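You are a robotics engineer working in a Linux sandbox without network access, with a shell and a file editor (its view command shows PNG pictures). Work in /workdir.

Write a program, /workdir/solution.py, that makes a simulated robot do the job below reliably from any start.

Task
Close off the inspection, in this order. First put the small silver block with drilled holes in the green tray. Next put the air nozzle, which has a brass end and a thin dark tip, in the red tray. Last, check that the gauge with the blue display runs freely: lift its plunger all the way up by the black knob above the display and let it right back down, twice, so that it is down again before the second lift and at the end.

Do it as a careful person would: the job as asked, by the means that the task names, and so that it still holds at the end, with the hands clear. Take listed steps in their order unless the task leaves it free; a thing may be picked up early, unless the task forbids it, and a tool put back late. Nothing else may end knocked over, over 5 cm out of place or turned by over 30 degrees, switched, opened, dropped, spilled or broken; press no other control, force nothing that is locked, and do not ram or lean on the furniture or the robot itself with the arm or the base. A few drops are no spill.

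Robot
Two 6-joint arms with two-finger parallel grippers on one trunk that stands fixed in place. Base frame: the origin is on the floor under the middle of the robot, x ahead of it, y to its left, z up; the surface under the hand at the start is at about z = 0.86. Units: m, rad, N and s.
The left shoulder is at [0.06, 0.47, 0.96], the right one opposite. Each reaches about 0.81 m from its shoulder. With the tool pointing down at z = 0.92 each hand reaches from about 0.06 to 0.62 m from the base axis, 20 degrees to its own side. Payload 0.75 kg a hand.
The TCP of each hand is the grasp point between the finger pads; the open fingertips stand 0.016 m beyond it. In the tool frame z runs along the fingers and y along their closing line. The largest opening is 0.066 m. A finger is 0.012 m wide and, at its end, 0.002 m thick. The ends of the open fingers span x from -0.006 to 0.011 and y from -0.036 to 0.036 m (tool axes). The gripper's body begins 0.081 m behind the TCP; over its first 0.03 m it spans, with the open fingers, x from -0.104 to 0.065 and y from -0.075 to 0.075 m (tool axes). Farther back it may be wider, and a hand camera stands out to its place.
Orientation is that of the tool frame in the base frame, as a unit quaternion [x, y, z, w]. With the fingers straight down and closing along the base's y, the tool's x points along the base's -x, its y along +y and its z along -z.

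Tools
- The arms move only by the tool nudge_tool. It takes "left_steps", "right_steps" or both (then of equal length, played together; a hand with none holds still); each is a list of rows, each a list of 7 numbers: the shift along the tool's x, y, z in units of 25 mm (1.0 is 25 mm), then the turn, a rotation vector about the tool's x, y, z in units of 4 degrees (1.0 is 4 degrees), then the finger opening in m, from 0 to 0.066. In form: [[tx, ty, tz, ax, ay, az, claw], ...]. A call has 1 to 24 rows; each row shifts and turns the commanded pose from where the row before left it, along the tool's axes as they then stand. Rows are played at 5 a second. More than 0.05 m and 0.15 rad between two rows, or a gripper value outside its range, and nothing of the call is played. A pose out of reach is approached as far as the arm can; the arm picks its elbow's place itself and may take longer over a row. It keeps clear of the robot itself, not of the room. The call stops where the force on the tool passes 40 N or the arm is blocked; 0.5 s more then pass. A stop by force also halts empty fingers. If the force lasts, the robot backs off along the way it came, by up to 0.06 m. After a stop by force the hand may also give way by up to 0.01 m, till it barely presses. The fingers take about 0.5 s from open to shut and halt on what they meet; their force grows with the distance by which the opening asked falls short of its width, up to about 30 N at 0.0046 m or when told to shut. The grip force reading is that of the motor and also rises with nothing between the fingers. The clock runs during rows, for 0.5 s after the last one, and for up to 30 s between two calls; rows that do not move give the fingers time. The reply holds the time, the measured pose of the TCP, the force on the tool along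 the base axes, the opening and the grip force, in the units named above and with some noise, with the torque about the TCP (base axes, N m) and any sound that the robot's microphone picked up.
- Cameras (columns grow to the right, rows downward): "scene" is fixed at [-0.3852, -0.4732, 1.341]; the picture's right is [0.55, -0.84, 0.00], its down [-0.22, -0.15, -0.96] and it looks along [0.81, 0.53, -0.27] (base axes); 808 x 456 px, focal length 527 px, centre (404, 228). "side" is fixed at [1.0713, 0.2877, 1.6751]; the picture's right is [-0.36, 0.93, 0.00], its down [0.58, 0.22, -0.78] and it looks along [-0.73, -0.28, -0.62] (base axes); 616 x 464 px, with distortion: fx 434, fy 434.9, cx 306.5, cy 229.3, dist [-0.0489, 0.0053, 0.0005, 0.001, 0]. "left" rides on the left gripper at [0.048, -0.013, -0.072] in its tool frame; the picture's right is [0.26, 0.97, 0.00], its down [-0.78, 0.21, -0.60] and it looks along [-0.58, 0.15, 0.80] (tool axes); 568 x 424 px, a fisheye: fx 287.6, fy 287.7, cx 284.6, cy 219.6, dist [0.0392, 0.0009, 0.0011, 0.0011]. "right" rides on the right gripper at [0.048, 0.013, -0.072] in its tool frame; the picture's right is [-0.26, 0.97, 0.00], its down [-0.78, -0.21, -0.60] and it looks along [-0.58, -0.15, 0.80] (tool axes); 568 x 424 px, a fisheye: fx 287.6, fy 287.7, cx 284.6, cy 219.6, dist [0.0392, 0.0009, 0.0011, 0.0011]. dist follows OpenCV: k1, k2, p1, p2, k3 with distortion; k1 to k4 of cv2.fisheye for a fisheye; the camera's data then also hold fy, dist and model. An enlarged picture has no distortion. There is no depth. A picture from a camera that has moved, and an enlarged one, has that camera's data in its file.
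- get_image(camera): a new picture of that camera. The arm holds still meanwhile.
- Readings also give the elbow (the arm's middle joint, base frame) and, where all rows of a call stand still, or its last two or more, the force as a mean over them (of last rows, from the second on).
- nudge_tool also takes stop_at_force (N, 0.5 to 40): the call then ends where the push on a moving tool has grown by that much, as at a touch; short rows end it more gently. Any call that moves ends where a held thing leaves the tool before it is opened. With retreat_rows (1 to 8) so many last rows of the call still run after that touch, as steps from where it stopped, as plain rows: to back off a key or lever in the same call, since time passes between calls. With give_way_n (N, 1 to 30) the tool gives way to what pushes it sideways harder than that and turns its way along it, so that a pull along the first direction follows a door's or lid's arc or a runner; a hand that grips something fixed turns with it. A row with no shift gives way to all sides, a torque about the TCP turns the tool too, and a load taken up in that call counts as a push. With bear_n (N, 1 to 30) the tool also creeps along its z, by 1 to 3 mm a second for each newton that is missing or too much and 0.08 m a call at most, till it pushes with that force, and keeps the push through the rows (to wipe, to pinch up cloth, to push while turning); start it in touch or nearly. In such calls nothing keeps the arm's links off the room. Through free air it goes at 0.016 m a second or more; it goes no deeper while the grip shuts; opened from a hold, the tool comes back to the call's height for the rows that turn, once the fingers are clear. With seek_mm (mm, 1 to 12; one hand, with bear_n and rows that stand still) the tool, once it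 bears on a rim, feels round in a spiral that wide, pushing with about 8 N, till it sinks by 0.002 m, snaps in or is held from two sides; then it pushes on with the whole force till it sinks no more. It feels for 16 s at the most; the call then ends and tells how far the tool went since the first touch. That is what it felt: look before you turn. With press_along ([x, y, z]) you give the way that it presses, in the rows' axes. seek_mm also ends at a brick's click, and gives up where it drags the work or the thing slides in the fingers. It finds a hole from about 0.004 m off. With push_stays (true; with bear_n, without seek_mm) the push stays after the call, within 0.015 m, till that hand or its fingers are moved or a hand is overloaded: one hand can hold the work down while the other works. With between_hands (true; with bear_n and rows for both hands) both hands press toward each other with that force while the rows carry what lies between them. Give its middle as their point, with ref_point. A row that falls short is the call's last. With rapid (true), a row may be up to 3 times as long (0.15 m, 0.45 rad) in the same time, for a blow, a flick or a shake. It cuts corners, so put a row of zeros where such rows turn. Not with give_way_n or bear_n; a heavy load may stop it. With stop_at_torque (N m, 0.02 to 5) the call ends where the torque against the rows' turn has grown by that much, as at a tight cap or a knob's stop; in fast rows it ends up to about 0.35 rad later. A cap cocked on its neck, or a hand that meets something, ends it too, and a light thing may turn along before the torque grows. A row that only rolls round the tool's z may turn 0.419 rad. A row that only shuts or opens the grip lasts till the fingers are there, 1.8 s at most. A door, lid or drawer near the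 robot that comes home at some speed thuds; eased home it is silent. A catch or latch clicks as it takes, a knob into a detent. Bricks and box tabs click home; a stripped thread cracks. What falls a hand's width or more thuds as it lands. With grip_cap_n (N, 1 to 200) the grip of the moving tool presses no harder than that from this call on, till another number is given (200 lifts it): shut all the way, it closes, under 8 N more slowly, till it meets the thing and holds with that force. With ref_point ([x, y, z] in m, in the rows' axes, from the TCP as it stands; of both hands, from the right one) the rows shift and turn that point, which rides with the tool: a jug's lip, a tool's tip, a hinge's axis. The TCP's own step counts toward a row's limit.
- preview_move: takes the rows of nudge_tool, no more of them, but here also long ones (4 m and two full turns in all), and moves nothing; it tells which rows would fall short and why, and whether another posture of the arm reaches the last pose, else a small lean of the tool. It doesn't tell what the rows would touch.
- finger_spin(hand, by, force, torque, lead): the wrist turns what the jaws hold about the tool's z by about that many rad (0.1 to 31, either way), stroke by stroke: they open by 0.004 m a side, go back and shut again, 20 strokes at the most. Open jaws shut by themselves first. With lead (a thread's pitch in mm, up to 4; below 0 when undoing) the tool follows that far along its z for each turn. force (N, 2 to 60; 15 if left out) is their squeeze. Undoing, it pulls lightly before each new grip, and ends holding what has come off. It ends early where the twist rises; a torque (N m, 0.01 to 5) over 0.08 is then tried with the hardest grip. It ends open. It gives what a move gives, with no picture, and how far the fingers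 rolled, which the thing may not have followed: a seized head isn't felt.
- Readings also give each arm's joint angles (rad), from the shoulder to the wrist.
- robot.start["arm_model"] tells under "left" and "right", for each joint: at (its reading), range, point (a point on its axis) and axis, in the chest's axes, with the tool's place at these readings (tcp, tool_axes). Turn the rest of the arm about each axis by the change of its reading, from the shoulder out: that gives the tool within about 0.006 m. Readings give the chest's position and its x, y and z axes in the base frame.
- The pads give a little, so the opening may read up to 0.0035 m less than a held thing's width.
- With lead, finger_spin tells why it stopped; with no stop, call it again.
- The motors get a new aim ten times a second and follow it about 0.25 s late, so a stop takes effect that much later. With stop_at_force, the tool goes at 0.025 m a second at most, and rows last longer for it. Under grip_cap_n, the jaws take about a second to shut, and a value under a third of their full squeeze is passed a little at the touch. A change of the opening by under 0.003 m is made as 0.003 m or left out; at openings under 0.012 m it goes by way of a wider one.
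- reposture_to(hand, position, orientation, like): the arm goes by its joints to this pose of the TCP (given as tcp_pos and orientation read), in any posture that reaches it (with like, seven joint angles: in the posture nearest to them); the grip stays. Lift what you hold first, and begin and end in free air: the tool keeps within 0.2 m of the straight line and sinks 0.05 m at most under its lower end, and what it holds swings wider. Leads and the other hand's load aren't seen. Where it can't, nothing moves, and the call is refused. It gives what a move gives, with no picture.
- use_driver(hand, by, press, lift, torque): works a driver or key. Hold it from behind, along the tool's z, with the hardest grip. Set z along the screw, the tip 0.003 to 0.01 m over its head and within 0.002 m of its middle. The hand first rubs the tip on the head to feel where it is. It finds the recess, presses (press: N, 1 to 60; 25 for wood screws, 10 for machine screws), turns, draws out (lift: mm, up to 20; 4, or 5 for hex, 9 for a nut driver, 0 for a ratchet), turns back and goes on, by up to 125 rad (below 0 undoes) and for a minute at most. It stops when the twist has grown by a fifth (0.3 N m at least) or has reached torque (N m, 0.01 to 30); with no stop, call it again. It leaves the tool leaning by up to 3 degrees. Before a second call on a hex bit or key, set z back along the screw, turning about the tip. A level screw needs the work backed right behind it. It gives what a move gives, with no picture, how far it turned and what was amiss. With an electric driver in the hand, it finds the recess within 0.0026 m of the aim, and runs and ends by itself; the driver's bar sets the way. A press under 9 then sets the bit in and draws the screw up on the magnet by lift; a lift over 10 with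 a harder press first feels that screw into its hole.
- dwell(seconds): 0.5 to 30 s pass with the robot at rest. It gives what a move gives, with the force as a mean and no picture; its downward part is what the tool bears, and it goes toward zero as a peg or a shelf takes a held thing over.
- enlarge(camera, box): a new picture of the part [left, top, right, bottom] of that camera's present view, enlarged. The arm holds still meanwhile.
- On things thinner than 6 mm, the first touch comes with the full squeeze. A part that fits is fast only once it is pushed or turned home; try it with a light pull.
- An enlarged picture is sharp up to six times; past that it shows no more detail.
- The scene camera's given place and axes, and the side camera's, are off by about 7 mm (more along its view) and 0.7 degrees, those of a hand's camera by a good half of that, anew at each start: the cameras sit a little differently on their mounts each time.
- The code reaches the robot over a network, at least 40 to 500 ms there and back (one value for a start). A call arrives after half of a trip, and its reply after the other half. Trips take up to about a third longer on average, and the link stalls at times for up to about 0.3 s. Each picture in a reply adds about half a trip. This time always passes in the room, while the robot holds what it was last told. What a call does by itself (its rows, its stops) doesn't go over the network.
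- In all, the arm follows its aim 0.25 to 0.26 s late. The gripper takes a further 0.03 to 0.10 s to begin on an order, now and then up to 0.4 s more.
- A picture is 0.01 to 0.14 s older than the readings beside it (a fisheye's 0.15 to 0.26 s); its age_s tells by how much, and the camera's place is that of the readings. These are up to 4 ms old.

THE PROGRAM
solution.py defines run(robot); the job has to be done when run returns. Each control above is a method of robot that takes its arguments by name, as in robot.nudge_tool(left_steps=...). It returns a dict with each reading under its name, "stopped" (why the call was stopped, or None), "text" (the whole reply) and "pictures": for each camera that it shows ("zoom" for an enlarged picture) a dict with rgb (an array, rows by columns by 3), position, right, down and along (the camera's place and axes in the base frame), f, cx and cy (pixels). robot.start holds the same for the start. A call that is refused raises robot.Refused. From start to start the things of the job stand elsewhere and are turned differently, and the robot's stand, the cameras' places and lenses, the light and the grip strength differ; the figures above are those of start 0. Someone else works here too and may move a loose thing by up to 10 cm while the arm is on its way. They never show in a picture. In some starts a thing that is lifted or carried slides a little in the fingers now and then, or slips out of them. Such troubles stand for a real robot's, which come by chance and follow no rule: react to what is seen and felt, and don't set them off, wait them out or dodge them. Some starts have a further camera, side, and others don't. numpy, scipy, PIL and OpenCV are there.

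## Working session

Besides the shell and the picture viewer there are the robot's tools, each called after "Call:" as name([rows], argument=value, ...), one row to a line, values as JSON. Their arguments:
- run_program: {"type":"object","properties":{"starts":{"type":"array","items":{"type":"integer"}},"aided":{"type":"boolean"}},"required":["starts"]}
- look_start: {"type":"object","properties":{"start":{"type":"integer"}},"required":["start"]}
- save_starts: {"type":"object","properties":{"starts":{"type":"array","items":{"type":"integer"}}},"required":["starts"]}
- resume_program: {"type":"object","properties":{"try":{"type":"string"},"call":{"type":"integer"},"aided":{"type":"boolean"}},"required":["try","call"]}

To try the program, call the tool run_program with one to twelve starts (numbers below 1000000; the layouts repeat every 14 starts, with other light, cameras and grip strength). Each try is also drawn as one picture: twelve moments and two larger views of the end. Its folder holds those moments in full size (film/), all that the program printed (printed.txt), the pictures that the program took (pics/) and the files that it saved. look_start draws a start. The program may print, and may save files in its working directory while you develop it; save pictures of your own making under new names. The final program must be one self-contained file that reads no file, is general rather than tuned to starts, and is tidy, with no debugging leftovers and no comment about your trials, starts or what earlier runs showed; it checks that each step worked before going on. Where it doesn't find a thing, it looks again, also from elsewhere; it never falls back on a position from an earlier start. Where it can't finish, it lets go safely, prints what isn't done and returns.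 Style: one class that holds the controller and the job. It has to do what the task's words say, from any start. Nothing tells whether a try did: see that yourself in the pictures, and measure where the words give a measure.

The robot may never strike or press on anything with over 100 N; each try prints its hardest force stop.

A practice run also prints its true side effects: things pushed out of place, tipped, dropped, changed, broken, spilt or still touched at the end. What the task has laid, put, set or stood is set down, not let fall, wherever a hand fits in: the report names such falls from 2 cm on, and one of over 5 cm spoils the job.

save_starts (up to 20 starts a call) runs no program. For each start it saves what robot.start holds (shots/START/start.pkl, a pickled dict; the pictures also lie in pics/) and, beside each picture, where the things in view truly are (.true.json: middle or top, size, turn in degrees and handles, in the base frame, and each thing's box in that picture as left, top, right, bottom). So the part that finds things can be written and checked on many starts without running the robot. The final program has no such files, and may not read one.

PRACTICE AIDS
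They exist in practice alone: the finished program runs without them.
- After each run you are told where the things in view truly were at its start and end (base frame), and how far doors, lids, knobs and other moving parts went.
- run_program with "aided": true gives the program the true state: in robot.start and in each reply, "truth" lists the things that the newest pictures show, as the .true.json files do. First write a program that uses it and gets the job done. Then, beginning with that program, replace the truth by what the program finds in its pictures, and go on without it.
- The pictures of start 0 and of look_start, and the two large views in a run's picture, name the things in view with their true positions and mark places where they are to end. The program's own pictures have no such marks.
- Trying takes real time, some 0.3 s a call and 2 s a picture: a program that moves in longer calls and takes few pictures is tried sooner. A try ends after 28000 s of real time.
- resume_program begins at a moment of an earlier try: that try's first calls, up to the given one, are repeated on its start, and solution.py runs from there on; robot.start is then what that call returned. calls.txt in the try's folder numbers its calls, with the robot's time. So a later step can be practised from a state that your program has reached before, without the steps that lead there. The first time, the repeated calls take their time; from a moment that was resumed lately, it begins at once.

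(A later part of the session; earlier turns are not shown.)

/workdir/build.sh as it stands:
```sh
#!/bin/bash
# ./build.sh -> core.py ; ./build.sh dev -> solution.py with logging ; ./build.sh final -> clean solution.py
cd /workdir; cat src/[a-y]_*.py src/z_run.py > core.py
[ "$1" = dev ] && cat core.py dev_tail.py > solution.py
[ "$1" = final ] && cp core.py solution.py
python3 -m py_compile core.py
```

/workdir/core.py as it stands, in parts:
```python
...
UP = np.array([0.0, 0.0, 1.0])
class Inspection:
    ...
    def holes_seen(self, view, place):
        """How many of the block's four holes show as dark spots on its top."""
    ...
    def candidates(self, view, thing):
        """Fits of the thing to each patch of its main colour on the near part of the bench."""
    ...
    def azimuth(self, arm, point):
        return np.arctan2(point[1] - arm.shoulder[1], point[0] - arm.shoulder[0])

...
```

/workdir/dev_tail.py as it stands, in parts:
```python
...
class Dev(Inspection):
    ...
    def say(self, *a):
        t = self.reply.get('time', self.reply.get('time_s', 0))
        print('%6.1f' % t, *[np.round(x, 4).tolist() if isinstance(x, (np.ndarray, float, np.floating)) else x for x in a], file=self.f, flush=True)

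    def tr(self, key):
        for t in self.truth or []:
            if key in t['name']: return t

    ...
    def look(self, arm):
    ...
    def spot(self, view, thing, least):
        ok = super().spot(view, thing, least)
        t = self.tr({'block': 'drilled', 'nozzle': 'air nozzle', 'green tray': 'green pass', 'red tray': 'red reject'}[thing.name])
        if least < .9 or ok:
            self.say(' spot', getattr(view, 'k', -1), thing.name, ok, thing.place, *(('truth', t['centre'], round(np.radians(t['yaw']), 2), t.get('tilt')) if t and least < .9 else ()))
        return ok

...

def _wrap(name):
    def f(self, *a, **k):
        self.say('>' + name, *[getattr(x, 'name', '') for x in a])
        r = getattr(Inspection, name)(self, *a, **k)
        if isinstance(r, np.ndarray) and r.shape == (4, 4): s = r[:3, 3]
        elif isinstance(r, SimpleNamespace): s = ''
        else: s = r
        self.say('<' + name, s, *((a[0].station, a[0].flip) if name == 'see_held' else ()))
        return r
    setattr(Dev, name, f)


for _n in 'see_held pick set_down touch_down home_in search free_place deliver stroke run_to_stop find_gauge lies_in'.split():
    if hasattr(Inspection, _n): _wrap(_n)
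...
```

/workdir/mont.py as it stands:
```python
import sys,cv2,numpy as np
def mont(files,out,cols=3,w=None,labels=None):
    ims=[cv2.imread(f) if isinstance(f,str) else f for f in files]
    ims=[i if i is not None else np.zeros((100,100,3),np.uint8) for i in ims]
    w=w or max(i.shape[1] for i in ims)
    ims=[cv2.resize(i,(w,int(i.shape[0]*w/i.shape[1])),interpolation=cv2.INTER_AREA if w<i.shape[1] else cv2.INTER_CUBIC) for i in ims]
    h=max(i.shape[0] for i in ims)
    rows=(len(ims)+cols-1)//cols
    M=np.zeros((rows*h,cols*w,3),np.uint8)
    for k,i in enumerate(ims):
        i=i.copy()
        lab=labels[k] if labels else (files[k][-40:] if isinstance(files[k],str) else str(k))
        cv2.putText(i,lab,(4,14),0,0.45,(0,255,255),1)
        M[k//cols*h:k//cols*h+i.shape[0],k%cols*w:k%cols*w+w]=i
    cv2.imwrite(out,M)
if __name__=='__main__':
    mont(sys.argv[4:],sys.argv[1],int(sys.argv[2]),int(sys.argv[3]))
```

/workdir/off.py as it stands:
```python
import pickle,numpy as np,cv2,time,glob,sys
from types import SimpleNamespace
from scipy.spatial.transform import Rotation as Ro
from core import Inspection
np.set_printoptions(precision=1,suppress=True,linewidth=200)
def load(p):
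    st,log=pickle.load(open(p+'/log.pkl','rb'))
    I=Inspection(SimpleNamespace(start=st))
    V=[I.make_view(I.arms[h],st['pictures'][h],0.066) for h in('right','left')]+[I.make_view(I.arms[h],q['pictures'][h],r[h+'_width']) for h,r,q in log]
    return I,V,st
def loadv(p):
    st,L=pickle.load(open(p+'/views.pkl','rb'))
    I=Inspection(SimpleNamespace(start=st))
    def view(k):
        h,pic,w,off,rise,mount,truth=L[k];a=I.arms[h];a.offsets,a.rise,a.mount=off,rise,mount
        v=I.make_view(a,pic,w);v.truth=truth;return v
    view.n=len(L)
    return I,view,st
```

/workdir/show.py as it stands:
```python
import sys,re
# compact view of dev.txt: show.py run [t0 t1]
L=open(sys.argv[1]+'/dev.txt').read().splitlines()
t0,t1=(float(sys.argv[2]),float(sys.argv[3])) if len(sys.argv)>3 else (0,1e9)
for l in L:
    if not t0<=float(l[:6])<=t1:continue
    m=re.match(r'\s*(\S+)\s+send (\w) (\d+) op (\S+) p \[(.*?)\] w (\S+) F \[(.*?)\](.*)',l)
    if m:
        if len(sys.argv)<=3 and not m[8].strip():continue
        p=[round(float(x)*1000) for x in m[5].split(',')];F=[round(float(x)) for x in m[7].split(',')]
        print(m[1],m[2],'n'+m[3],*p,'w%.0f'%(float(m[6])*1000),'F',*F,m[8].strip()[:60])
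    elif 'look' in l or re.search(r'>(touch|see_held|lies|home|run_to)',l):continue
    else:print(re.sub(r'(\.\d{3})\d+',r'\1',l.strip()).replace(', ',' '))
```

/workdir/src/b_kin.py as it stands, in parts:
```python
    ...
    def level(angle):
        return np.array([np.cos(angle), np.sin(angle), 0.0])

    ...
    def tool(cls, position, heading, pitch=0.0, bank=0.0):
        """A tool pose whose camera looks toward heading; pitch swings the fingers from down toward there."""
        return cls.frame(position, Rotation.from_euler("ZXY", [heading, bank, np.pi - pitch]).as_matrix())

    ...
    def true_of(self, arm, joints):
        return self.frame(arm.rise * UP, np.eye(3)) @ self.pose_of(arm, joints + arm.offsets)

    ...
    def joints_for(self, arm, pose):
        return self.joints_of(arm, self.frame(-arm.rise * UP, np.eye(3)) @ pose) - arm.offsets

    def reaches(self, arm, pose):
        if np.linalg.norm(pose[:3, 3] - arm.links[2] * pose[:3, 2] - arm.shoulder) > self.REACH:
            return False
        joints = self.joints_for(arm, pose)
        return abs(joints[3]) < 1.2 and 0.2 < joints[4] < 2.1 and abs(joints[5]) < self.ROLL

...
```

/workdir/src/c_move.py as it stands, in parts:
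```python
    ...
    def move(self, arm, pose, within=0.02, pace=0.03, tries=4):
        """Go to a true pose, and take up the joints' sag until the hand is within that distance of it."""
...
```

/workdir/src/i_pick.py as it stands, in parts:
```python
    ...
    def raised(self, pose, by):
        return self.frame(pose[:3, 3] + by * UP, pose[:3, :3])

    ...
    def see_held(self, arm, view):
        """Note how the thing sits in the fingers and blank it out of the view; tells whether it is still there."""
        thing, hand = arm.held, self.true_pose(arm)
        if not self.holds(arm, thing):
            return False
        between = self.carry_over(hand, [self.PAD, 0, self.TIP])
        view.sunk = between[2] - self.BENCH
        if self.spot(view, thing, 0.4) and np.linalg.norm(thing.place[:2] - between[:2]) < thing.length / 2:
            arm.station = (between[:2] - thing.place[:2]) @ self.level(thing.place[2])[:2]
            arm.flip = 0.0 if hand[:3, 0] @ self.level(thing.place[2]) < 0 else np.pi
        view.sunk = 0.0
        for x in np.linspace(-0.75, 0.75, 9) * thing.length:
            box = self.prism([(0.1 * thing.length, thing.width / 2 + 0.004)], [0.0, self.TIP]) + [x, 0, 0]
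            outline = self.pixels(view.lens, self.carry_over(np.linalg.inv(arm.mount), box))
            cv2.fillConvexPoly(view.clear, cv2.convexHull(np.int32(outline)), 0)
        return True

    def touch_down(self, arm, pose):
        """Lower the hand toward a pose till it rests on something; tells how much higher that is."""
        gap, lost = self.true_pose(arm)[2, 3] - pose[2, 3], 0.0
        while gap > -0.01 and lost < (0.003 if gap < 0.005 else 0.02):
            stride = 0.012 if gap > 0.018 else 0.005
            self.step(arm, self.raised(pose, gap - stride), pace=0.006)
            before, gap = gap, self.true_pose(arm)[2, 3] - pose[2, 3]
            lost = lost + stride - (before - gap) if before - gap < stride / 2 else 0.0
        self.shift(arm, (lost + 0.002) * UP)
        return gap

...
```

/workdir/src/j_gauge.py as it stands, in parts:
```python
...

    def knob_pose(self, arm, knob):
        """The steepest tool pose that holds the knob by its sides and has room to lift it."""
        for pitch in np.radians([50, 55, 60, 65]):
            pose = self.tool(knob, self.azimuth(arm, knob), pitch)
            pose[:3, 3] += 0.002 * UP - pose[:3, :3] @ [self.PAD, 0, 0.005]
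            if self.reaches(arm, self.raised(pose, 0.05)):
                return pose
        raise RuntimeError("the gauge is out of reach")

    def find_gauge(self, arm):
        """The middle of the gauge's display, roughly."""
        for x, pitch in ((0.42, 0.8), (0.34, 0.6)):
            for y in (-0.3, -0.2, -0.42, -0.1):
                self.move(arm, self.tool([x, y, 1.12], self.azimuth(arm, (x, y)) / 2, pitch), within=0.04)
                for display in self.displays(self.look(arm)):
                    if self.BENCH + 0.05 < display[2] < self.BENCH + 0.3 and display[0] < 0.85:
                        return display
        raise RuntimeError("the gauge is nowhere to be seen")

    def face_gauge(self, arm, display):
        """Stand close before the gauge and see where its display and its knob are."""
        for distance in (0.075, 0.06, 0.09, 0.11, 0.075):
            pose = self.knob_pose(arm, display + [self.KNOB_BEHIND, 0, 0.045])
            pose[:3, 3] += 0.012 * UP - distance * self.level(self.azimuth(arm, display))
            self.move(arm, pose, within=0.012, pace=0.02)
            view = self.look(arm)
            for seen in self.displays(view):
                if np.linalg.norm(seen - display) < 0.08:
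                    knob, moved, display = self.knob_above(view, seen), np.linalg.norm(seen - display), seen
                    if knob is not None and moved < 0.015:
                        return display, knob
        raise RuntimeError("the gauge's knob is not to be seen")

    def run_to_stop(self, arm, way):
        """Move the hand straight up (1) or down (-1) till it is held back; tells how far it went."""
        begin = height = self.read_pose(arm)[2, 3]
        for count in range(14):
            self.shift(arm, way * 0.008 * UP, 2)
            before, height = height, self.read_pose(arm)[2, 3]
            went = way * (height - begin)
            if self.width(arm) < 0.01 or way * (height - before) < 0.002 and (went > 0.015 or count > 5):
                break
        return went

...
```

View /workdir/v/a.png

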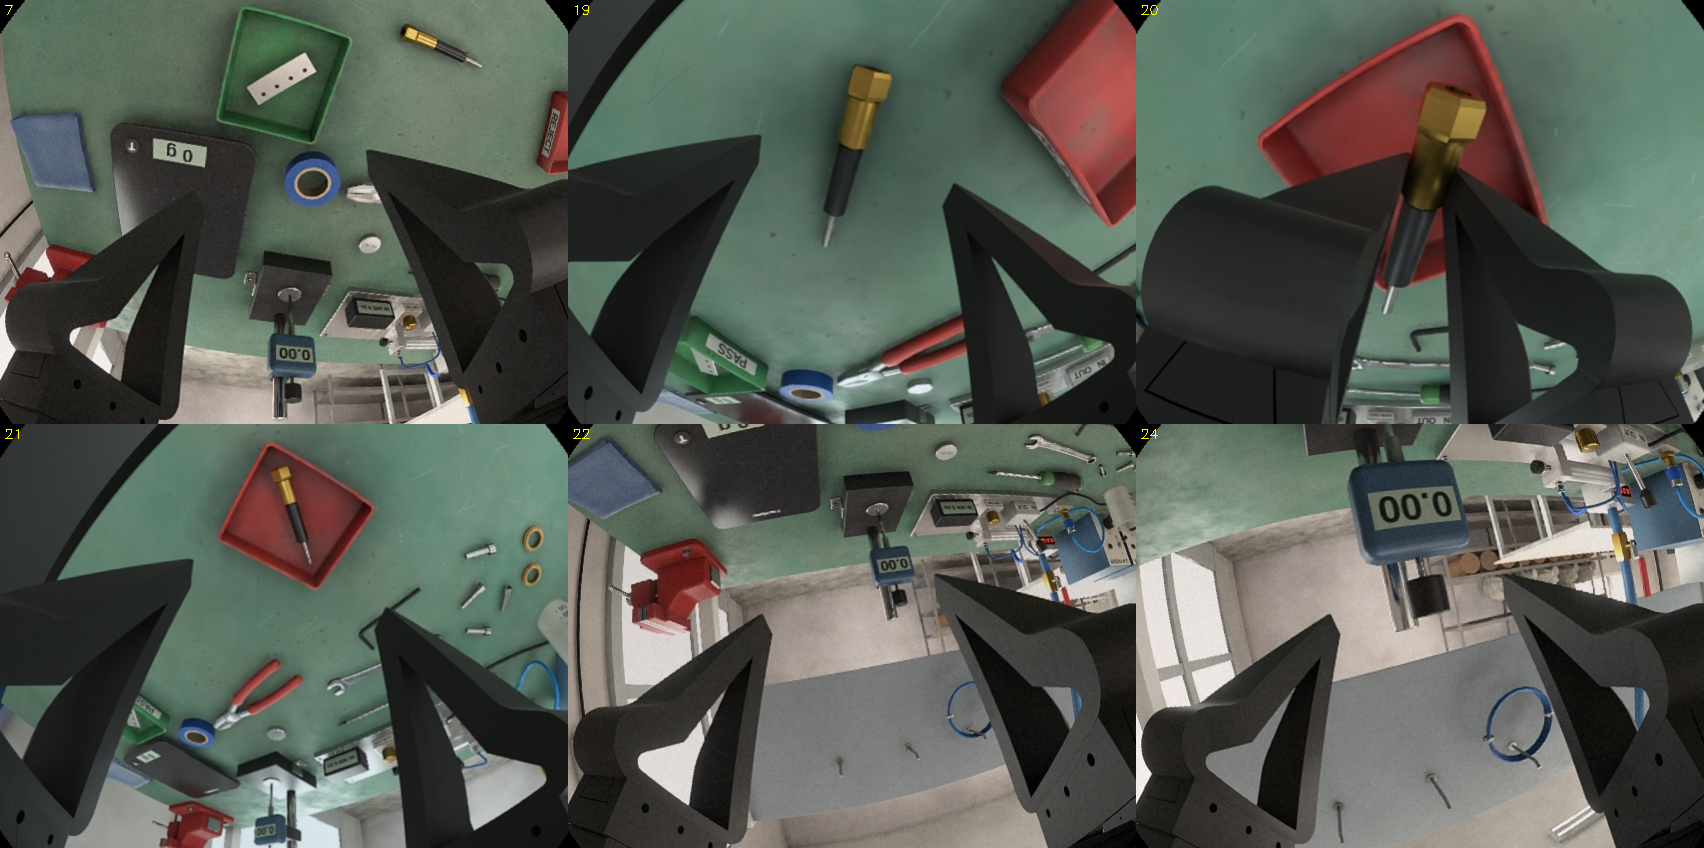

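```bash
cd /workdir && python3 - <<'E'
s=open('src/i_pick.py').read()
s=s.replace("if self.spot(view, thing, 0.4) and","if self.spot(view, thing, 0.08) and")
s=s.replace('''        while gap > -0.01 and lost < (0.003 if gap < 0.005 else 0.02):
            stride = 0.012 if gap > 0.018 else 0.005
''','''        while gap > -0.01 and lost < (0.002 if gap < 0.005 else 0.015):
            stride = np.clip(gap - 0.004, 0.003, 0.012)
''').replace("if before - gap < stride / 2 else 0.0","if before - gap < stride / 3 else 0.0")
open('src/i_pick.py','w').write(s)
s=open('src/j_gauge.py').read()
a=s.index('    def knob_pose');b=s.index('    def find_gauge')
s=s[:a]+'''    def knob_pose(self, arm, knob):
        """The flattest tool pose that holds the knob by its sides with the wrist still bent, and can lift it."""
        for pitch in np.radians([66, 63, 60, 57, 54, 51, 48]):
            pose = self.tool(knob, self.azimuth(arm, knob), pitch)
            pose[:3, 3] += 0.001 * UP - pose[:3, :3] @ [self.PAD, 0, 0.005]
            if self.joints_for(arm, pose)[4] > 0.27 and self.reaches(arm, self.raised(pose, 0.05)):
                return pose
        raise RuntimeError("the gauge is out of reach")

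'''+s[b:]
s=s.replace('''            pose = self.knob_pose(arm, display + [self.KNOB_BEHIND, 0, 0.045])
            pose[:3, 3] += 0.012 * UP - distance * self.level(self.azimuth(arm, display))
            self.move(arm, pose, within=0.012, pace=0.02)
''','''            heading = self.azimuth(arm, display)
            self.move(arm, self.tool(display + 0.06 * UP - distance * self.level(heading), heading, 0.87), 0.012, 0.02)
''').replace("(0.075, 0.06, 0.09, 0.11, 0.075)","(0.07, 0.05, 0.085, 0.1, 0.07)")
open('src/j_gauge.py','w').write(s)
s=open('dev_tail.py').read()
s=s.replace('''def _wrap(name):''','''    def run_to_stop(self, arm, way):
        if self.truth and way > 0: self.look(arm)
        r = super().run_to_stop(arm, way)
        if self.truth: self.look(arm)
        self.say('<run_to_stop', r, self.reply[arm.name + '_joint angles'], (self.tr('gauge') or {}).get('now'))
        return r


def _wrap(name):''').replace(" run_to_stop find_gauge"," find_gauge")
open('dev_tail.py','w').write(s)
E
./build.sh dev
```

```text
(no output)
```

Call:
run_program(starts=[1,2,3,4,5,6], aided=true)

```text
start 1: the program ran to its end; ended at 307 s after 219 calls; force stops 2, the hardest at 41 N; side effects: none; picture: runs/007_start1/film.png
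truly, at the start (base frame, m): drilled aluminium block middle [0.234, -0.223, 0.866], turned 57.0 degrees; green pass tray middle [0.395, -0.328, 0.875], turned -99.0 degrees; brass air nozzle middle [0.259, -0.108, 0.867], turned 120.0 degrees; red reject tray middle [0.393, 0.161, 0.875], turned 101.0 degrees; gauge plunger middle [0.7, -0.19, 0.985], slid to -0.0 (shut 0.0, open 0.04); parts scale tare button middle [0.514, -0.415, 0.879], slid to -0.0 (shut 0.0, open 0.002); scorched ring middle [0.51, 0.36, 0.863], turned -90.0 degrees; blue rag middle [0.549, -0.544, 0.863], its own corners [[0.49, -0.495, 0.861], [0.489, -0.5, 0.863], [0.491, -0.501, 0.865], [0.494, -0.496, 0.866]], 27% lying open; socket screw middle [0.485, 0.279, 0.865], turned -102.0 degrees; scorched ring middle [0.56, 0.348, 0.863], turned -90.0 degrees; spring clip middle [0.515, 0.696, 0.866], turned -85.0 degrees; parts scale middle [0.6, -0.36, 0.869], turned -90.0 degrees; socket screw middle [0.572, 0.298, 0.865], turned -21.0 degrees; socket screw middle [0.537, 0.254, 0.865], turned -66.0 degrees; spring clip middle [0.532, 0.698, 0.866], turned 88.0 degrees; push-in fitting middle [0.67, 0.49, 0.91], turned -90.0 degrees
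truly, at the end (base frame, m): drilled aluminium block middle [0.39, -0.329, 0.87], turned 36.0 degrees; green pass tray middle [0.395, -0.329, 0.875], turned -99.0 degrees; brass air nozzle middle [0.39, 0.16, 0.871], turned -39.0 degrees; red reject tray middle [0.388, 0.161, 0.875], turned 102.0 degrees; gauge plunger middle [0.7, -0.19, 0.985], slid to -0.0 (shut 0.0, open 0.04); parts scale tare button middle [0.514, -0.415, 0.879], slid to -0.0 (shut 0.0, open 0.002); scorched ring middle [0.51, 0.36, 0.863], turned -90.0 degrees; socket screw middle [0.485, 0.279, 0.865], turned -102.0 degrees; blue rag middle [0.549, -0.544, 0.863], its own corners [[0.49, -0.495, 0.861], [0.489, -0.5, 0.863], [0.491, -0.501, 0.865], [0.494, -0.496, 0.866]], 27% lying open; scorched ring middle [0.56, 0.348, 0.863], turned -90.0 degrees; socket screw middle [0.537, 0.254, 0.865], turned -66.0 degrees; socket screw middle [0.572, 0.298, 0.865], turned -21.0 degrees; spring clip middle [0.515, 0.696, 0.866], turned -85.0 degrees; parts scale middle [0.6, -0.36, 0.869], turned -90.0 degrees; spring clip middle [0.532, 0.698, 0.866], turned 88.0 degrees; push-in fitting middle [0.67, 0.49, 0.91], turned -90.0 degrees
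truly, parts that move: gauge plunger slides from 0 (shut) to 40 (open) mm: -0 at the start, -0 to 40 on the way, -0 at the end; parts scale tare button slides from 0 (shut) to 2 (open) mm: -0 at the start, -0 to -0 on the way, -0 at the end; hand valve lever turns from -20 (shut) to 20 (open) degrees: -20 at the start, -20 to -20 on the way, -20 at the end; throttle knob turns from -90 (shut) to 90 (open) degrees: 90 at the start, 90 to 90 on the way, 90 at the end; test cylinder rod slides from 0 (shut) to 60 (open) mm: 0 at the start, 0 to 0 on the way, 0 at the end
The inspection is closed off.

start 2: the program ran to its end; ended at 251 s after 215 calls; force stops 1, the hardest at 40 N; side effects: none; picture: runs/007_start2/film.png
truly, at the start (base frame, m): drilled aluminium block middle [0.26, -0.238, 0.866], turned 123.0 degrees; green pass tray middle [0.382, -0.262, 0.875], turned -136.0 degrees; brass air nozzle middle [0.4, -0.087, 0.867], turned -148.0 degrees; red reject tray middle [0.422, 0.098, 0.875], turned -8.0 degrees; gauge plunger middle [0.7, -0.19, 0.985], slid to -0.0 (shut 0.0, open 0.04); parts scale tare button middle [0.514, -0.415, 0.879], slid to -0.0 (shut 0.0, open 0.002); scorched ring middle [0.51, 0.36, 0.863], turned -90.0 degrees; blue rag middle [0.549, -0.544, 0.863], its own corners [[0.49, -0.495, 0.861], [0.489, -0.5, 0.863], [0.491, -0.501, 0.865], [0.494, -0.496, 0.866]], 27% lying open; socket screw middle [0.485, 0.279, 0.865], turned -102.0 degrees; scorched ring middle [0.56, 0.348, 0.863], turned -90.0 degrees; parts scale middle [0.6, -0.36, 0.869], turned -90.0 degrees; socket screw middle [0.572, 0.298, 0.865], turned -21.0 degrees; socket screw middle [0.537, 0.254, 0.865], turned -66.0 degrees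; push-in fitting middle [0.67, 0.49, 0.91], turned -90.0 degrees; insulating tape middle [0.52, -0.21, 0.869], turned -90.0 degrees; spring clip middle [0.55, 0.7, 0.866], turned -92.0 degrees
truly, at the end (base frame, m): drilled aluminium block middle [0.376, -0.263, 0.87], turned -180.0 degrees; green pass tray middle [0.374, -0.261, 0.875], turned -136.0 degrees; brass air nozzle middle [0.421, 0.099, 0.871], turned -50.0 degrees; red reject tray middle [0.418, 0.099, 0.875], turned -8.0 degrees; gauge plunger middle [0.7, -0.19, 0.985], slid to -0.0 (shut 0.0, open 0.04); parts scale tare button middle [0.514, -0.415, 0.879], slid to -0.0 (shut 0.0, open 0.002); scorched ring middle [0.51, 0.36, 0.863], turned -90.0 degrees; blue rag middle [0.549, -0.544, 0.863], its own corners [[0.49, -0.495, 0.861], [0.489, -0.5, 0.863], [0.491, -0.501, 0.865], [0.494, -0.496, 0.866]], 27% lying open; socket screw middle [0.485, 0.279, 0.865], turned -102.0 degrees; scorched ring middle [0.56, 0.348, 0.863], turned -90.0 degrees; parts scale middle [0.6, -0.36, 0.869], turned -90.0 degrees; socket screw middle [0.572, 0.298, 0.865], turned -21.0 degrees; socket screw middle [0.537, 0.254, 0.865], turned -66.0 degrees
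truly, parts that move: gauge plunger slides from 0 (shut) to 40 (open) mm: -0 at the start, -0 to 40 on the way, -0 at the end; parts scale tare button slides from 0 (shut) to 2 (open) mm: -0 at the start, -0 to -0 on the way, -0 at the end; throttle knob turns from -90 (shut) to 90 (open) degrees: 90 at the start, 90 to 90 on the way, 90 at the end; hand valve lever turns from -20 (shut) to 20 (open) degrees: -20 at the start, -20 to -20 on the way, -20 at the end; test cylinder rod slides from 0 (shut) to 60 (open) mm: 0 at the start, 0 to 0 on the way, 0 at the end
The inspection is closed off.

start 3: the program ran to its end; ended at 192 s after 183 calls; force stops 1, the hardest at 40 N; side effects: none; picture: runs/007_start3/film.png
truly, at the start (base frame, m): drilled aluminium block middle [0.284, -0.057, 0.866], turned 169.0 degrees; green pass tray middle [0.402, -0.328, 0.875], turned 62.0 degrees; brass air nozzle middle [0.417, -0.123, 0.867], turned -124.0 degrees; red reject tray middle [0.282, 0.06, 0.875], turned -141.0 degrees; gauge plunger middle [0.7, -0.24, 0.985], slid to -0.0 (shut 0.0, open 0.04); parts scale tare button middle [0.514, -0.465, 0.879], slid to -0.0 (shut 0.0, open 0.002); scorched ring middle [0.51, 0.31, 0.863], turned -90.0 degrees; blue rag middle [0.549, -0.594, 0.863], its own corners [[0.49, -0.545, 0.861], [0.489, -0.55, 0.863], [0.491, -0.551, 0.865], [0.494, -0.546, 0.866]], 27% lying open; spring clip middle [0.532, 0.648, 0.866], turned 88.0 degrees; parts scale middle [0.6, -0.41, 0.869], turned -90.0 degrees; insulating tape middle [0.52, -0.26, 0.869], turned -90.0 degrees; socket screw middle [0.485, 0.229, 0.865], turned -102.0 degrees; spring clip middle [0.55, 0.65, 0.866], turned -92.0 degrees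; scorched ring middle [0.56, 0.298, 0.863], turned -90.0 degrees; yellow clip tray middle [0.55, 0.67, 0.875], turned -90.0 degrees; spring clip middle [0.568, 0.648, 0.866], turned -87.0 degrees
truly, at the end (base frame, m): drilled aluminium block middle [0.402, -0.325, 0.87], turned -161.0 degrees; green pass tray middle [0.4, -0.323, 0.875], turned 62.0 degrees; brass air nozzle middle [0.275, 0.033, 0.871], turned 173.0 degrees; red reject tray middle [0.281, 0.037, 0.875], turned -145.0 degrees; gauge plunger middle [0.7, -0.24, 0.985], slid to -0.0 (shut 0.0, open 0.04); parts scale tare button middle [0.514, -0.465, 0.879], slid to -0.0 (shut 0.0, open 0.002); blue rag middle [0.549, -0.594, 0.863], its own corners [[0.49, -0.545, 0.861], [0.489, -0.55, 0.863], [0.491, -0.551, 0.865], [0.494, -0.546, 0.866]], 27% lying open; scorched ring middle [0.51, 0.31, 0.863], turned -90.0 degrees; parts scale middle [0.6, -0.41, 0.869], turned -90.0 degrees; insulating tape middle [0.52, -0.26, 0.869], turned -90.0 degrees; spring clip middle [0.532, 0.648, 0.866], turned 88.0 degrees; socket screw middle [0.485, 0.229, 0.865], turned -102.0 degrees; spring clip middle [0.55, 0.65, 0.866], turned -92.0 degrees; scorched ring middle [0.56, 0.298, 0.863], turned -90.0 degrees; yellow clip tray middle [0.55, 0.67, 0.875], turned -90.0 degrees; spring clip middle [0.568, 0.648, 0.866], turned -87.0 degrees
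truly, parts that move: gauge plunger slides from 0 (shut) to 40 (open) mm: -0 at the start, -0 to 40 on the way, -0 at the end; parts scale tare button slides from 0 (shut) to 2 (open) mm: -0 at the start, -0 to -0 on the way, -0 at the end; throttle knob turns from -90 (shut) to 90 (open) degrees: 90 at the start, 90 to 90 on the way, 90 at the end; test cylinder rod slides from 0 (shut) to 60 (open) mm: 0 at the start, 0 to 0 on the way, 0 at the end; hand valve lever turns from -20 (shut) to 20 (open) degrees: -20 at the start, -20 to -20 on the way, -20 at the end
The inspection is closed off.

start 4: the program ran to its end; ended at 158 s after 153 calls; force stops 2, the hardest at 40 N; side effects: none; picture: runs/007_start4/film.png
truly, at the start (base frame, m): drilled aluminium block middle [0.316, -0.057, 0.866], turned 103.0 degrees; green pass tray middle [0.267, -0.28, 0.875], turned 119.0 degrees; brass air nozzle middle [0.422, -0.118, 0.867], turned 62.0 degrees; red reject tray middle [0.252, 0.076, 0.875], turned 72.0 degrees; gauge plunger middle [0.7, -0.19, 0.985], slid to -0.0 (shut 0.0, open 0.04); parts scale tare button middle [0.514, -0.415, 0.879], slid to -0.0 (shut 0.0, open 0.002); scorched ring middle [0.51, 0.36, 0.863], turned -90.0 degrees; blue rag middle [0.549, -0.544, 0.863], its own corners [[0.49, -0.495, 0.861], [0.489, -0.5, 0.863], [0.491, -0.501, 0.865], [0.494, -0.496, 0.866]], 27% lying open; socket screw middle [0.485, 0.279, 0.865], turned -102.0 degrees; scorched ring middle [0.56, 0.348, 0.863], turned -90.0 degrees; parts scale middle [0.6, -0.36, 0.869], turned -90.0 degrees; socket screw middle [0.537, 0.254, 0.865], turned -66.0 degrees; socket screw middle [0.572, 0.298, 0.865], turned -21.0 degrees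; push-in fitting middle [0.67, 0.49, 0.91], turned -90.0 degrees; insulating tape middle [0.52, -0.21, 0.869], turned -90.0 degrees
truly, at the end (base frame, m): drilled aluminium block middle [0.269, -0.282, 0.87], turned 159.0 degrees; green pass tray middle [0.269, -0.279, 0.875], turned 119.0 degrees; brass air nozzle middle [0.251, 0.076, 0.871], turned 27.0 degrees; red reject tray middle [0.253, 0.077, 0.875], turned 71.0 degrees; gauge plunger middle [0.7, -0.19, 0.985], slid to -0.0 (shut 0.0, open 0.04); parts scale tare button middle [0.514, -0.415, 0.879], slid to -0.0 (shut 0.0, open 0.002); scorched ring middle [0.51, 0.36, 0.863], turned -90.0 degrees; socket screw middle [0.485, 0.279, 0.865], turned -102.0 degrees; blue rag middle [0.549, -0.544, 0.863], its own corners [[0.49, -0.495, 0.861], [0.489, -0.5, 0.863], [0.491, -0.501, 0.865], [0.494, -0.496, 0.866]], 27% lying open; scorched ring middle [0.56, 0.348, 0.863], turned -90.0 degrees; socket screw middle [0.537, 0.254, 0.865], turned -66.0 degrees; socket screw middle [0.572, 0.298, 0.865], turned -21.0 degrees; parts scale middle [0.6, -0.36, 0.869], turned -90.0 degrees; push-in fitting middle [0.67, 0.49, 0.91], turned -90.0 degrees; insulating tape middle [0.52, -0.21, 0.869], turned -90.0 degrees
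truly, parts that move: gauge plunger slides from 0 (shut) to 40 (open) mm: -0 at the start, -0 to 40 on the way, -0 at the end; parts scale tare button slides from 0 (shut) to 2 (open) mm: -0 at the start, -0 to -0 on the way, -0 at the end; throttle knob turns from -90 (shut) to 90 (open) degrees: 90 at the start, 90 to 90 on the way, 90 at the end; test cylinder rod slides from 0 (shut) to 60 (open) mm: 0 at the start, 0 to 0 on the way, 0 at the end; hand valve lever turns from -20 (shut) to 20 (open) degrees: -20 at the start, -20 to -20 on the way, -20 at the end
The inspection is closed off.

start 5: the program ran to its end; ended at 158 s after 150 calls; force stops 1, the hardest at 40 N; side effects: none; picture: runs/007_start5/film.png
truly, at the start (base frame, m): drilled aluminium block middle [0.223, -0.194, 0.866], turned -179.0 degrees; green pass tray middle [0.317, -0.486, 0.875], turned 52.0 degrees; brass air nozzle middle [0.375, -0.153, 0.867], turned 12.0 degrees; red reject tray middle [0.319, 0.041, 0.875], turned 75.0 degrees; gauge plunger middle [0.7, -0.29, 0.985], slid to -0.0 (shut 0.0, open 0.04); parts scale tare button middle [0.514, -0.515, 0.879], slid to -0.0 (shut 0.0, open 0.002); spring clip middle [0.532, 0.598, 0.866], turned 88.0 degrees; insulating tape middle [0.52, -0.31, 0.869], turned -90.0 degrees; spring clip middle [0.55, 0.6, 0.866], turned -92.0 degrees; yellow clip tray middle [0.55, 0.62, 0.875], turned -90.0 degrees; spring clip middle [0.532, 0.645, 0.866], turned -89.0 degrees; parts scale middle [0.6, -0.46, 0.869], turned -90.0 degrees; scorched ring middle [0.51, 0.26, 0.863], turned -90.0 degrees; spring clip middle [0.568, 0.598, 0.866], turned -87.0 degrees; blue rag middle [0.549, -0.644, 0.863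], its own corners [[0.49, -0.595, 0.861], [0.489, -0.6, 0.863], [0.491, -0.601, 0.865], [0.494, -0.596, 0.866]], 27% lying open; spring clip middle [0.55, 0.647, 0.866], turned -85.0 degrees
truly, at the end (base frame, m): drilled aluminium block middle [0.314, -0.485, 0.87], turned -171.0 degrees; green pass tray middle [0.313, -0.483, 0.875], turned 52.0 degrees; brass air nozzle middle [0.319, 0.043, 0.871], turned 33.0 degrees; red reject tray middle [0.321, 0.04, 0.875], turned 76.0 degrees; gauge plunger middle [0.7, -0.29, 0.985], slid to -0.0 (shut 0.0, open 0.04); parts scale tare button middle [0.514, -0.515, 0.879], slid to -0.0 (shut 0.0, open 0.002); spring clip middle [0.532, 0.598, 0.866], turned 88.0 degrees; insulating tape middle [0.52, -0.31, 0.869], turned -90.0 degrees; spring clip middle [0.55, 0.6, 0.866], turned -92.0 degrees; yellow clip tray middle [0.55, 0.62, 0.875], turned -90.0 degrees; spring clip middle [0.532, 0.645, 0.866], turned -89.0 degrees; scorched ring middle [0.51, 0.26, 0.863], turned -90.0 degrees; spring clip middle [0.568, 0.598, 0.866], turned -87.0 degrees; parts scale middle [0.6, -0.46, 0.869], turned -90.0 degrees; blue rag middle [0.549, -0.644, 0.863], its own corners [[0.49, -0.595, 0.861], [0.489, -0.6, 0.863], [0.491, -0.601, 0.865], [0.494, -0.596, 0.866]], 27% lying open; spring clip middle [0.55, 0.647, 0.866], turned -85.0 degrees
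truly, parts that move: gauge plunger slides from 0 (shut) to 40 (open) mm: -0 at the start, -0 to 40 on the way, -0 at the end; parts scale tare button slides from 0 (shut) to 2 (open) mm: -0 at the start, -0 to -0 on the way, -0 at the end; throttle knob turns from -90 (shut) to 90 (open) degrees: 90 at the start, 90 to 90 on the way, 90 at the end; test cylinder rod slides from 0 (shut) to 60 (open) mm: 0 at the start, 0 to 0 on the way, 0 at the end; hand valve lever turns from -20 (shut) to 20 (open) degrees: -20 at the start, -20 to -20 on the way, -20 at the end
The inspection is closed off.

start 6: the program ran to its end; ended at 296 s after 218 calls; force stops 2, the hardest at 40 N; side effects: none; picture: runs/007_start6/film.png
truly, at the start (base frame, m): drilled aluminium block middle [0.261, -0.036, 0.866], turned -38.0 degrees; green pass tray middle [0.372, -0.288, 0.875], turned 104.0 degrees; brass air nozzle middle [0.365, -0.112, 0.867], turned -34.0 degrees; red reject tray middle [0.363, 0.18, 0.875], turned -3.0 degrees; gauge plunger middle [0.7, -0.19, 0.985], slid to -0.0 (shut 0.0, open 0.04); parts scale tare button middle [0.514, -0.415, 0.879], slid to -0.0 (shut 0.0, open 0.002); scorched ring middle [0.51, 0.36, 0.863], turned -90.0 degrees; blue rag middle [0.549, -0.544, 0.863], its own corners [[0.49, -0.495, 0.861], [0.489, -0.5, 0.863], [0.491, -0.501, 0.865], [0.494, -0.496, 0.866]], 27% lying open; socket screw middle [0.485, 0.279, 0.865], turned -102.0 degrees; scorched ring middle [0.56, 0.348, 0.863], turned -90.0 degrees; parts scale middle [0.6, -0.36, 0.869], turned -90.0 degrees; socket screw middle [0.572, 0.298, 0.865], turned -21.0 degrees; socket screw middle [0.537, 0.254, 0.865], turned -66.0 degrees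; spring clip middle [0.532, 0.698, 0.866], turned 88.0 degrees; push-in fitting middle [0.67, 0.49, 0.91], turned -90.0 degrees; insulating tape middle [0.52, -0.21, 0.869], turned -90.0 degrees
truly, at the end (base frame, m): drilled aluminium block middle [0.362, -0.292, 0.87], turned -35.0 degrees; green pass tray middle [0.364, -0.288, 0.875], turned 103.0 degrees; brass air nozzle middle [0.361, 0.18, 0.871], turned -45.0 degrees; red reject tray middle [0.356, 0.18, 0.875], turned -3.0 degrees; gauge plunger middle [0.7, -0.19, 0.985], slid to -0.0 (shut 0.0, open 0.04); parts scale tare button middle [0.514, -0.415, 0.879], slid to -0.0 (shut 0.0, open 0.002); blue rag middle [0.549, -0.544, 0.863], its own corners [[0.49, -0.495, 0.861], [0.489, -0.5, 0.863], [0.491, -0.501, 0.865], [0.494, -0.496, 0.866]], 27% lying open; scorched ring middle [0.51, 0.36, 0.863], turned -90.0 degrees; socket screw middle [0.485, 0.279, 0.865], turned -102.0 degrees; parts scale middle [0.6, -0.36, 0.869], turned -90.0 degrees; scorched ring middle [0.56, 0.348, 0.863], turned -90.0 degrees; insulating tape middle [0.52, -0.21, 0.869], turned -90.0 degrees; socket screw middle [0.537, 0.254, 0.865], turned -66.0 degrees; socket screw middle [0.572, 0.298, 0.865], turned -21.0 degrees
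truly, parts that move: gauge plunger slides from 0 (shut) to 40 (open) mm: -0 at the start, -0 to 40 on the way, -0 at the end; parts scale tare button slides from 0 (shut) to 2 (open) mm: -0 at the start, -0 to -0 on the way, -0 at the end; throttle knob turns from -90 (shut) to 90 (open) degrees: 90 at the start, 90 to 90 on the way, 90 at the end; test cylinder rod slides from 0 (shut) to 60 (open) mm: 0 at the start, 0 to 0 on the way, 0 at the end; hand valve lever turns from -20 (shut) to 20 (open) degrees: -20 at the start, -20 to -20 on the way, -20 at the end
The inspection is closed off.
```

```bash
cd /workdir; for s in 1 2 3 4 5 6; do echo "== $s"; python3 show.py runs/007_start$s | grep -E "stopped|False|None$|run_to|TEXT|calib|touch" | grep -vE "set_down None|deliver None" | cut -c1-170; done
```

```text
== 1
21.5 calib right True [0.0 0.2 -0.3 1.2 -1.1 1.4] rise 0.001 mount [0.003 0.001 0.001]
39.5 <touch_down 0.001
63.6 r n1 401 -322 882 w21 F -2 -1 3 stopped in row 1 (right hand): the force on the tool passed 
65.7 <touch_down 0.005
79.5  spot 9 nozzle False [0.259 -0.106 2.108] truth [0.259 -0.108 0.867] 2.09 3
95.9 <touch_down 0.001
117.2 <touch_down 0.001
127.1 <lies_in False
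153.1 calib left True [0.0 -0.2 -0.1 2.0 0.4 2.4] rise 0.001 mount [0.001 0.000 0.001]
177.6 <touch_down 0.001
197.4 <touch_down 0.004
242.4 <run_to_stop 0.040 [0.419 0.639 0.0 0.89 -0.012 0.541 -0.03] 0.04
255.3 <run_to_stop 0.039 [0.417 0.634 0.0 1.068 -0.01 0.305 -0.03] -0.0
283.4 r n2 701 -184 1085 w20 F 13 7 6 stopped in row 2 (right hand): the force on the tool passed 
284.5 <run_to_stop 0.038 [0.417 0.634 0.0 0.913 -0.005 0.52 -0.044] 0.037
296.1 <run_to_stop 0.038 [0.417 0.632 0.0 1.073 -0.007 0.312 -0.042] -0.0
== 2
17.8 calib right True [0.0 -0.1 0.4 0.6 -0.8 -2.9] rise 0.002 mount [0.004 0.002 -0.000]
32.0 <touch_down 0.002
39.9  spot 6 block False [0.263 -0.237 2.148] truth [0.385 -0.261 0.912] -3.12 1
50.8 <touch_down 0.006
72.6 <touch_down 0.002
89.7 <touch_down 0.001
98.1 <lies_in False
120.1 calib left True [-0.1 0.3 -0.3 1.1 0.5 2.5] rise -0.000 mount [-0.003 0.004 0.004]
141.6 <touch_down 0.001
159.0 <touch_down 0.004
196.0 r n2 704 -187 1086 w20 F 6 2 3 stopped in row 2 (right hand): the force on the tool passed 
196.9 <run_to_stop 0.040 [0.415 0.634 0.0 0.908 -0.012 0.525 0.049] 0.039
206.4 <run_to_stop 0.040 [0.415 0.632 0.0 1.07 -0.021 0.326 0.054] -0.0
230.5 <run_to_stop 0.040 [0.414 0.634 0.0 0.902 -0.005 0.529 0.035] 0.04
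241.0 <run_to_stop 0.040 [0.414 0.627 0.0 1.08 -0.01 0.307 0.038] -0.0
== 3
16.5 calib right True [0.0 -0.5 -0.4 0.5 -0.8 -0.2] rise 0.004 mount [-0.006 -0.003 0.002]
29.4 <touch_down 0.001
45.4 <touch_down 0.003
67.1 <touch_down -0.000
97.2 <touch_down 0.005
131.4 r n2 699 -238 1081 w21 F -1 -2 1 stopped in row 2 (right hand): the force on the tool passed 
133.2 <run_to_stop 0.040 [0.349 0.545 0.0 1.028 -0.016 0.536 0.014] 0.04
142.8 <run_to_stop 0.041 [0.349 0.543 0.0 1.197 -0.03 0.314 0.031] -0.0
168.9 <run_to_stop 0.040 [0.347 0.546 0.0 1.028 -0.009 0.536 0.002] 0.04
180.5 <run_to_stop 0.040 [0.347 0.543 0.0 1.216 -0.005 0.272 0.003] -0.0
== 4
16.5 calib right True [0.1 -0.2 -0.7 -1.4 0.5 -3.1] rise 0.005 mount [0.003 0.003 -0.005]
29.4 <touch_down 0.002
47.3 r n1 269 -282 883 w21 F -1 -3 3 stopped in row 1 (right hand): the force on the tool passed 
48.0 <touch_down 0.006
64.9 <touch_down 0.001
72.5  spot 9 nozzle False [0.420 -0.119 1.05] truth [0.251 0.078 0.909] 0.49 8
79.6 <touch_down 0.007
110.2 r n2 699 -195 1083 w20 F 11 5 4 stopped in row 2 (right hand): the force on the tool passed 
112.9 <run_to_stop 0.040 [0.405 0.618 0.0 0.899 0.017 0.564 0.059] 0.04
120.5 <run_to_stop 0.040 [0.405 0.62 0.0 1.047 0.021 0.389 0.056] -0.0
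141.4 <run_to_stop 0.040 [0.407 0.607 0.0 0.916 0.012 0.548 0.07] 0.04
149.2 <run_to_stop 0.040 [0.407 0.607 0.0 1.066 0.014 0.372 0.07] -0.0
== 5
16.8 calib right True [-0.0 -0.1 -0.1 0.8 0.5 -5.1] rise 0.001 mount [0.001 0.002 -0.002]
29.9 <touch_down 0.001
45.2 <touch_down 0.004
63.4 <touch_down 0.000
70.7  spot 9 nozzle False [0.373 -0.152 0.198] truth [0.32 0.042 0.914] 0.59 2
78.2 <touch_down 0.004
107.7 r n2 697 -286 1083 w20 F 7 2 4 stopped in row 2 (right hand): the force on the tool passed 
108.5 <run_to_stop 0.039 [0.279 0.496 0.0 1.091 -0.003 0.548 0.08] 0.038
117.3 <run_to_stop 0.038 [0.279 0.494 0.0 1.251 -0.005 0.34 0.082] -0.0
139.4 <run_to_stop 0.040 [0.281 0.506 0.0 1.065 -0.01 0.571 0.089] 0.04
149.3 <run_to_stop 0.040 [0.281 0.504 0.0 1.23 -0.01 0.358 0.089] -0.0
== 6
20.9 calib right True [0.1 -0.2 -0.1 -4.4 -0.8 4.6] rise 0.003 mount [0.002 -0.001 0.003]
37.0 <touch_down 0.003
61.3 <touch_down 0.006
88.9 <touch_down 0.002
104.7 <touch_down 0.002
113.5 <lies_in False
138.8 calib left True [-0.1 -0.7 0.5 1.3 -1.0 0.5] rise 0.002 mount [-0.001 0.000 -0.003]
161.3 <touch_down 0.002
182.7 <touch_down 0.004
223.2 r n2 709 -209 1087 w20 F 0 1 0 stopped in row 2 (right hand): the force on the tool passed 
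225.4 <run_to_stop 0.040 [0.384 0.634 0.0 0.876 0.059 0.585 -0.058] 0.04
235.8 <run_to_stop 0.040 [0.38 0.628 0.0 1.037 0.082 0.405 -0.082] -0.0
267.9 r n2 710 -209 1086 w20 F 13 6 6 stopped in row 2 (right hand): the force on the tool passed 
269.0 <run_to_stop 0.040 [0.384 0.614 0.0 0.944 0.051 0.489 -0.054] 0.039
280.4 <run_to_stop 0.040 [0.382 0.613 0.0 1.105 0.072 0.286 -0.079] -0.0
```

```bash
cd /workdir && python3 show.py runs/007_start4 41 50; python3 show.py runs/007_start4 98 122;  python3 show.py runs/007_start3 72 100; grep -h "stopped" runs/007_start4/dev.txt | cut -c1-400 | head -2
```

```text
41.5 r n3 267 -283 886 w21 F 1 1 5 
42.5 r n2 266 -284 883 w21 F 0 2 12 
43.3 r n1 267 -284 883 w21 F -2 -3 21 
44.0 r n1 268 -284 882 w21 F 0 0 32 
44.8 r n1 269 -282 882 w21 F 1 1 37 
45.5 r n1 269 -282 882 w21 F -10 -5 33 
46.3 r n1 269 -282 882 w21 F -9 -5 37 
47.3 r n1 269 -282 883 w21 F -1 -3 3 stopped in row 1 (right hand): the force on the tool passed 
48.0 r n1 267 -285 894 w21 F 1 0 -10 
48.0 <touch_down 0.006
49.2 r n3 267 -285 895 w32 F 2 -1 -10 
98.3 r n3 666 -209 1078 w50 F -18 -7 -3 
99.7 r n4 686 -203 1050 w50 F -19 -8 -4 
100.7 r n2 697 -195 1045 w50 F -20 -9 -3 
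102.2 r n3 698 -196 1044 w20 F -22 -9 0 
103.0 r n1 698 -196 1044 w20 F -21 -9 0 
104.1 r n2 698 -195 1048 w20 F -27 -13 -7 
105.1 r n2 698 -195 1052 w20 F -24 -13 -6 
106.0 r n2 698 -196 1058 w20 F -26 -12 -8 
107.0 r n2 698 -195 1065 w20 F -27 -13 -8 
108.2 r n2 698 -196 1072 w20 F -29 -14 -9 
109.1 r n2 699 -195 1081 w20 F -28 -12 -9 
110.2 r n2 699 -195 1083 w20 F 11 5 4 stopped in row 2 (right hand): the force on the tool passed 
111.2 r n2 698 -196 1085 w20 F -20 -8 -13 
112.1 r n2 698 -195 1085 w20 F -28 -12 -17 
112.9 r n1 698 -195 1085 w20 F -28 -11 -17 
112.9 <run_to_stop 0.040 [0.405 0.618 0.0 0.899 0.017 0.564 0.059] 0.04
114.0 r n2 699 -195 1083 w20 F 12 5 6 
114.9 r n2 699 -195 1074 w20 F 11 5 6 
115.9 r n2 699 -195 1064 w20 F 12 5 5 
116.8 r n2 699 -195 1056 w20 F 13 6 4 
117.8 r n2 699 -195 1050 w20 F 10 5 5 
118.8 r n2 698 -195 1045 w20 F 8 4 5 
119.7 r n2 699 -195 1044 w20 F 11 4 8 
120.5 r n1 699 -195 1044 w20 F 10 4 7 
120.5 <run_to_stop 0.040 [0.405 0.62 0.0 1.047 0.021 0.389 0.056] -0.0
75.0 r n17 263 60 944 w13 F -9 -25 -4 
75.7 r n1 259 63 925 w13 F -4 -7 1 
76.5 r n1 258 63 924 w13 F -2 -5 2 
76.5  spot 10 nozzle True [0.216 0.075 2.834] truth [0.285 0.061 0.915] -0.05 3
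76.5 <see_held True -0.046 0.0
76.5  spot 10 red tray True [0.280 0.061 0.678] truth [0.282 0.06 0.875] -2.46 0
79.9 r n13 273 23 899 w13 F 12 27 0 
80.7 r n1 274 23 923 w13 F 10 23 -1 
81.5 r n1 274 23 923 w13 F 8 21 -1 
81.5  spot 11 nozzle True [0.271 -0.0 4.572] truth [0.271 -0.003 0.914] -1.73 2
81.5 <see_held True -0.02 3.141
81.5  spot 11 red tray True [0.280 0.036 0.602] truth [0.282 0.035 0.875] -2.53 0
84.7 r n12 301 32 942 w13 F -9 -17 -3 
85.5 r n1 301 33 923 w13 F -12 -25 -5 
86.3 r n1 301 34 924 w13 F -13 -25 -5 
86.3  spot 12 nozzle True [0.277 0.036 3.032] truth [0.277 0.036 0.915] 3.0 1
86.3 <see_held True -0.020 3.141
86.3  spot 12 red tray True [0.279 0.036 3.742] truth [0.282 0.035 0.875] -2.53 0
86.3 <home_in [0.3 0.033 0.876]
86.3 >set_down right
87.3 r n1 301 34 924 w13 F -2 -5 2 
88.5 r n3 301 33 912 w13 F 2 4 5 
89.7 r n3 299 33 897 w13 F 2 7 5 
90.8 r n3 301 35 889 w13 F 2 2 5 
91.8 r n2 300 34 882 w13 F 8 17 14 
92.6 r n1 300 34 882 w13 F -10 -22 4 
93.3 r n1 300 34 882 w13 F -9 -20 6 
94.1 r n1 300 34 882 w13 F -9 -18 9 
94.9 r n1 300 34 882 w13 F -6 -10 12 
95.7 r n1 301 35 881 w13 F 6 14 22 
96.4 r n1 301 35 881 w13 F 2 3 20 
97.2 r n1 299 30 881 w13 F -11 -21 1 
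97.2 <touch_down 0.005
99.4 r n3 299 30 881 w24 F -1 -3 -1 
  47.3    send r 1 op 0.000 p [0.2691, -0.2825, 0.8826] w 0.0211 F [-1.2, -2.9, 2.7] stopped in row 1 (right hand): the force on the tool passed its limit at 40 N (the readings are from after the stop); the commanded pose is now the measured one 
 110.2    send r 2 op 0.000 p [0.6986, -0.1953, 1.0828] w 0.0205 F [10.8, 4.7, 4.3] stopped in row 2 (right hand): the force on the tool passed its limit at 40 N (the readings are from after the stop); the commanded pose is now the measured one 
```

```bash
cd /workdir
python3 - <<'E'
import sys;sys.path.insert(0,'/workdir')
from off import *
from mont import mont
np.set_printoptions(precision=3)
ims=[]
for s,k,n in((2,6,'block'),(3,10,'nozzle'),(4,9,'nozzle'),(5,9,'nozzle'),(1,9,'nozzle'),(4,12,None)):
    I,view,st=loadv('/workdir/runs/007_start%d'%s)
    v=view(k if n else 14);im=v.lens['rgb'][...,::-1].copy()
    im[cv2.morphologyEx(v.clear,cv2.MORPH_GRADIENT,np.ones((2,2)))>0]=(0,255,255);ims.append(im)
    if not n:continue
    if v.width<.03:v.sunk=I.true_of(v.arm,v.joints)[2,3]-.876
    th=getattr(I,n);print(s,[(f.place,round(float(f.fit),2),round(float(f.shown),2),I.holes_seen(v,f.place)) for f in I.candidates(v,th)][:4])
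mont(ims,'v/a.png',3,568)
E
```

```text
2 [(array([ 0.416, -0.251,  0.564]), 0.78, 0.29, np.int64(0)), (array([ 0.401, -0.265,  1.991]), 0.67, 0.29, np.int64(0))]
3 [(array([0.217, 0.077, 2.794]), 0.8, 0.47, np.int64(0)), (array([0.176, 0.094, 5.653]), 0.0, 0.07, np.int64(0))]
4 [(array([0.251, 0.077, 0.49 ]), 0.84, 0.07, np.int64(0)), (array([0.243, 0.078, 2.005]), 0.0, 0.0, np.int64(0))]
5 [(array([0.314, 0.049, 0.744]), 0.01, 0.01, np.int64(0)), (array([0.31 , 0.046, 2.043]), 0.0, 0.0, np.int64(0))]
1 []
```

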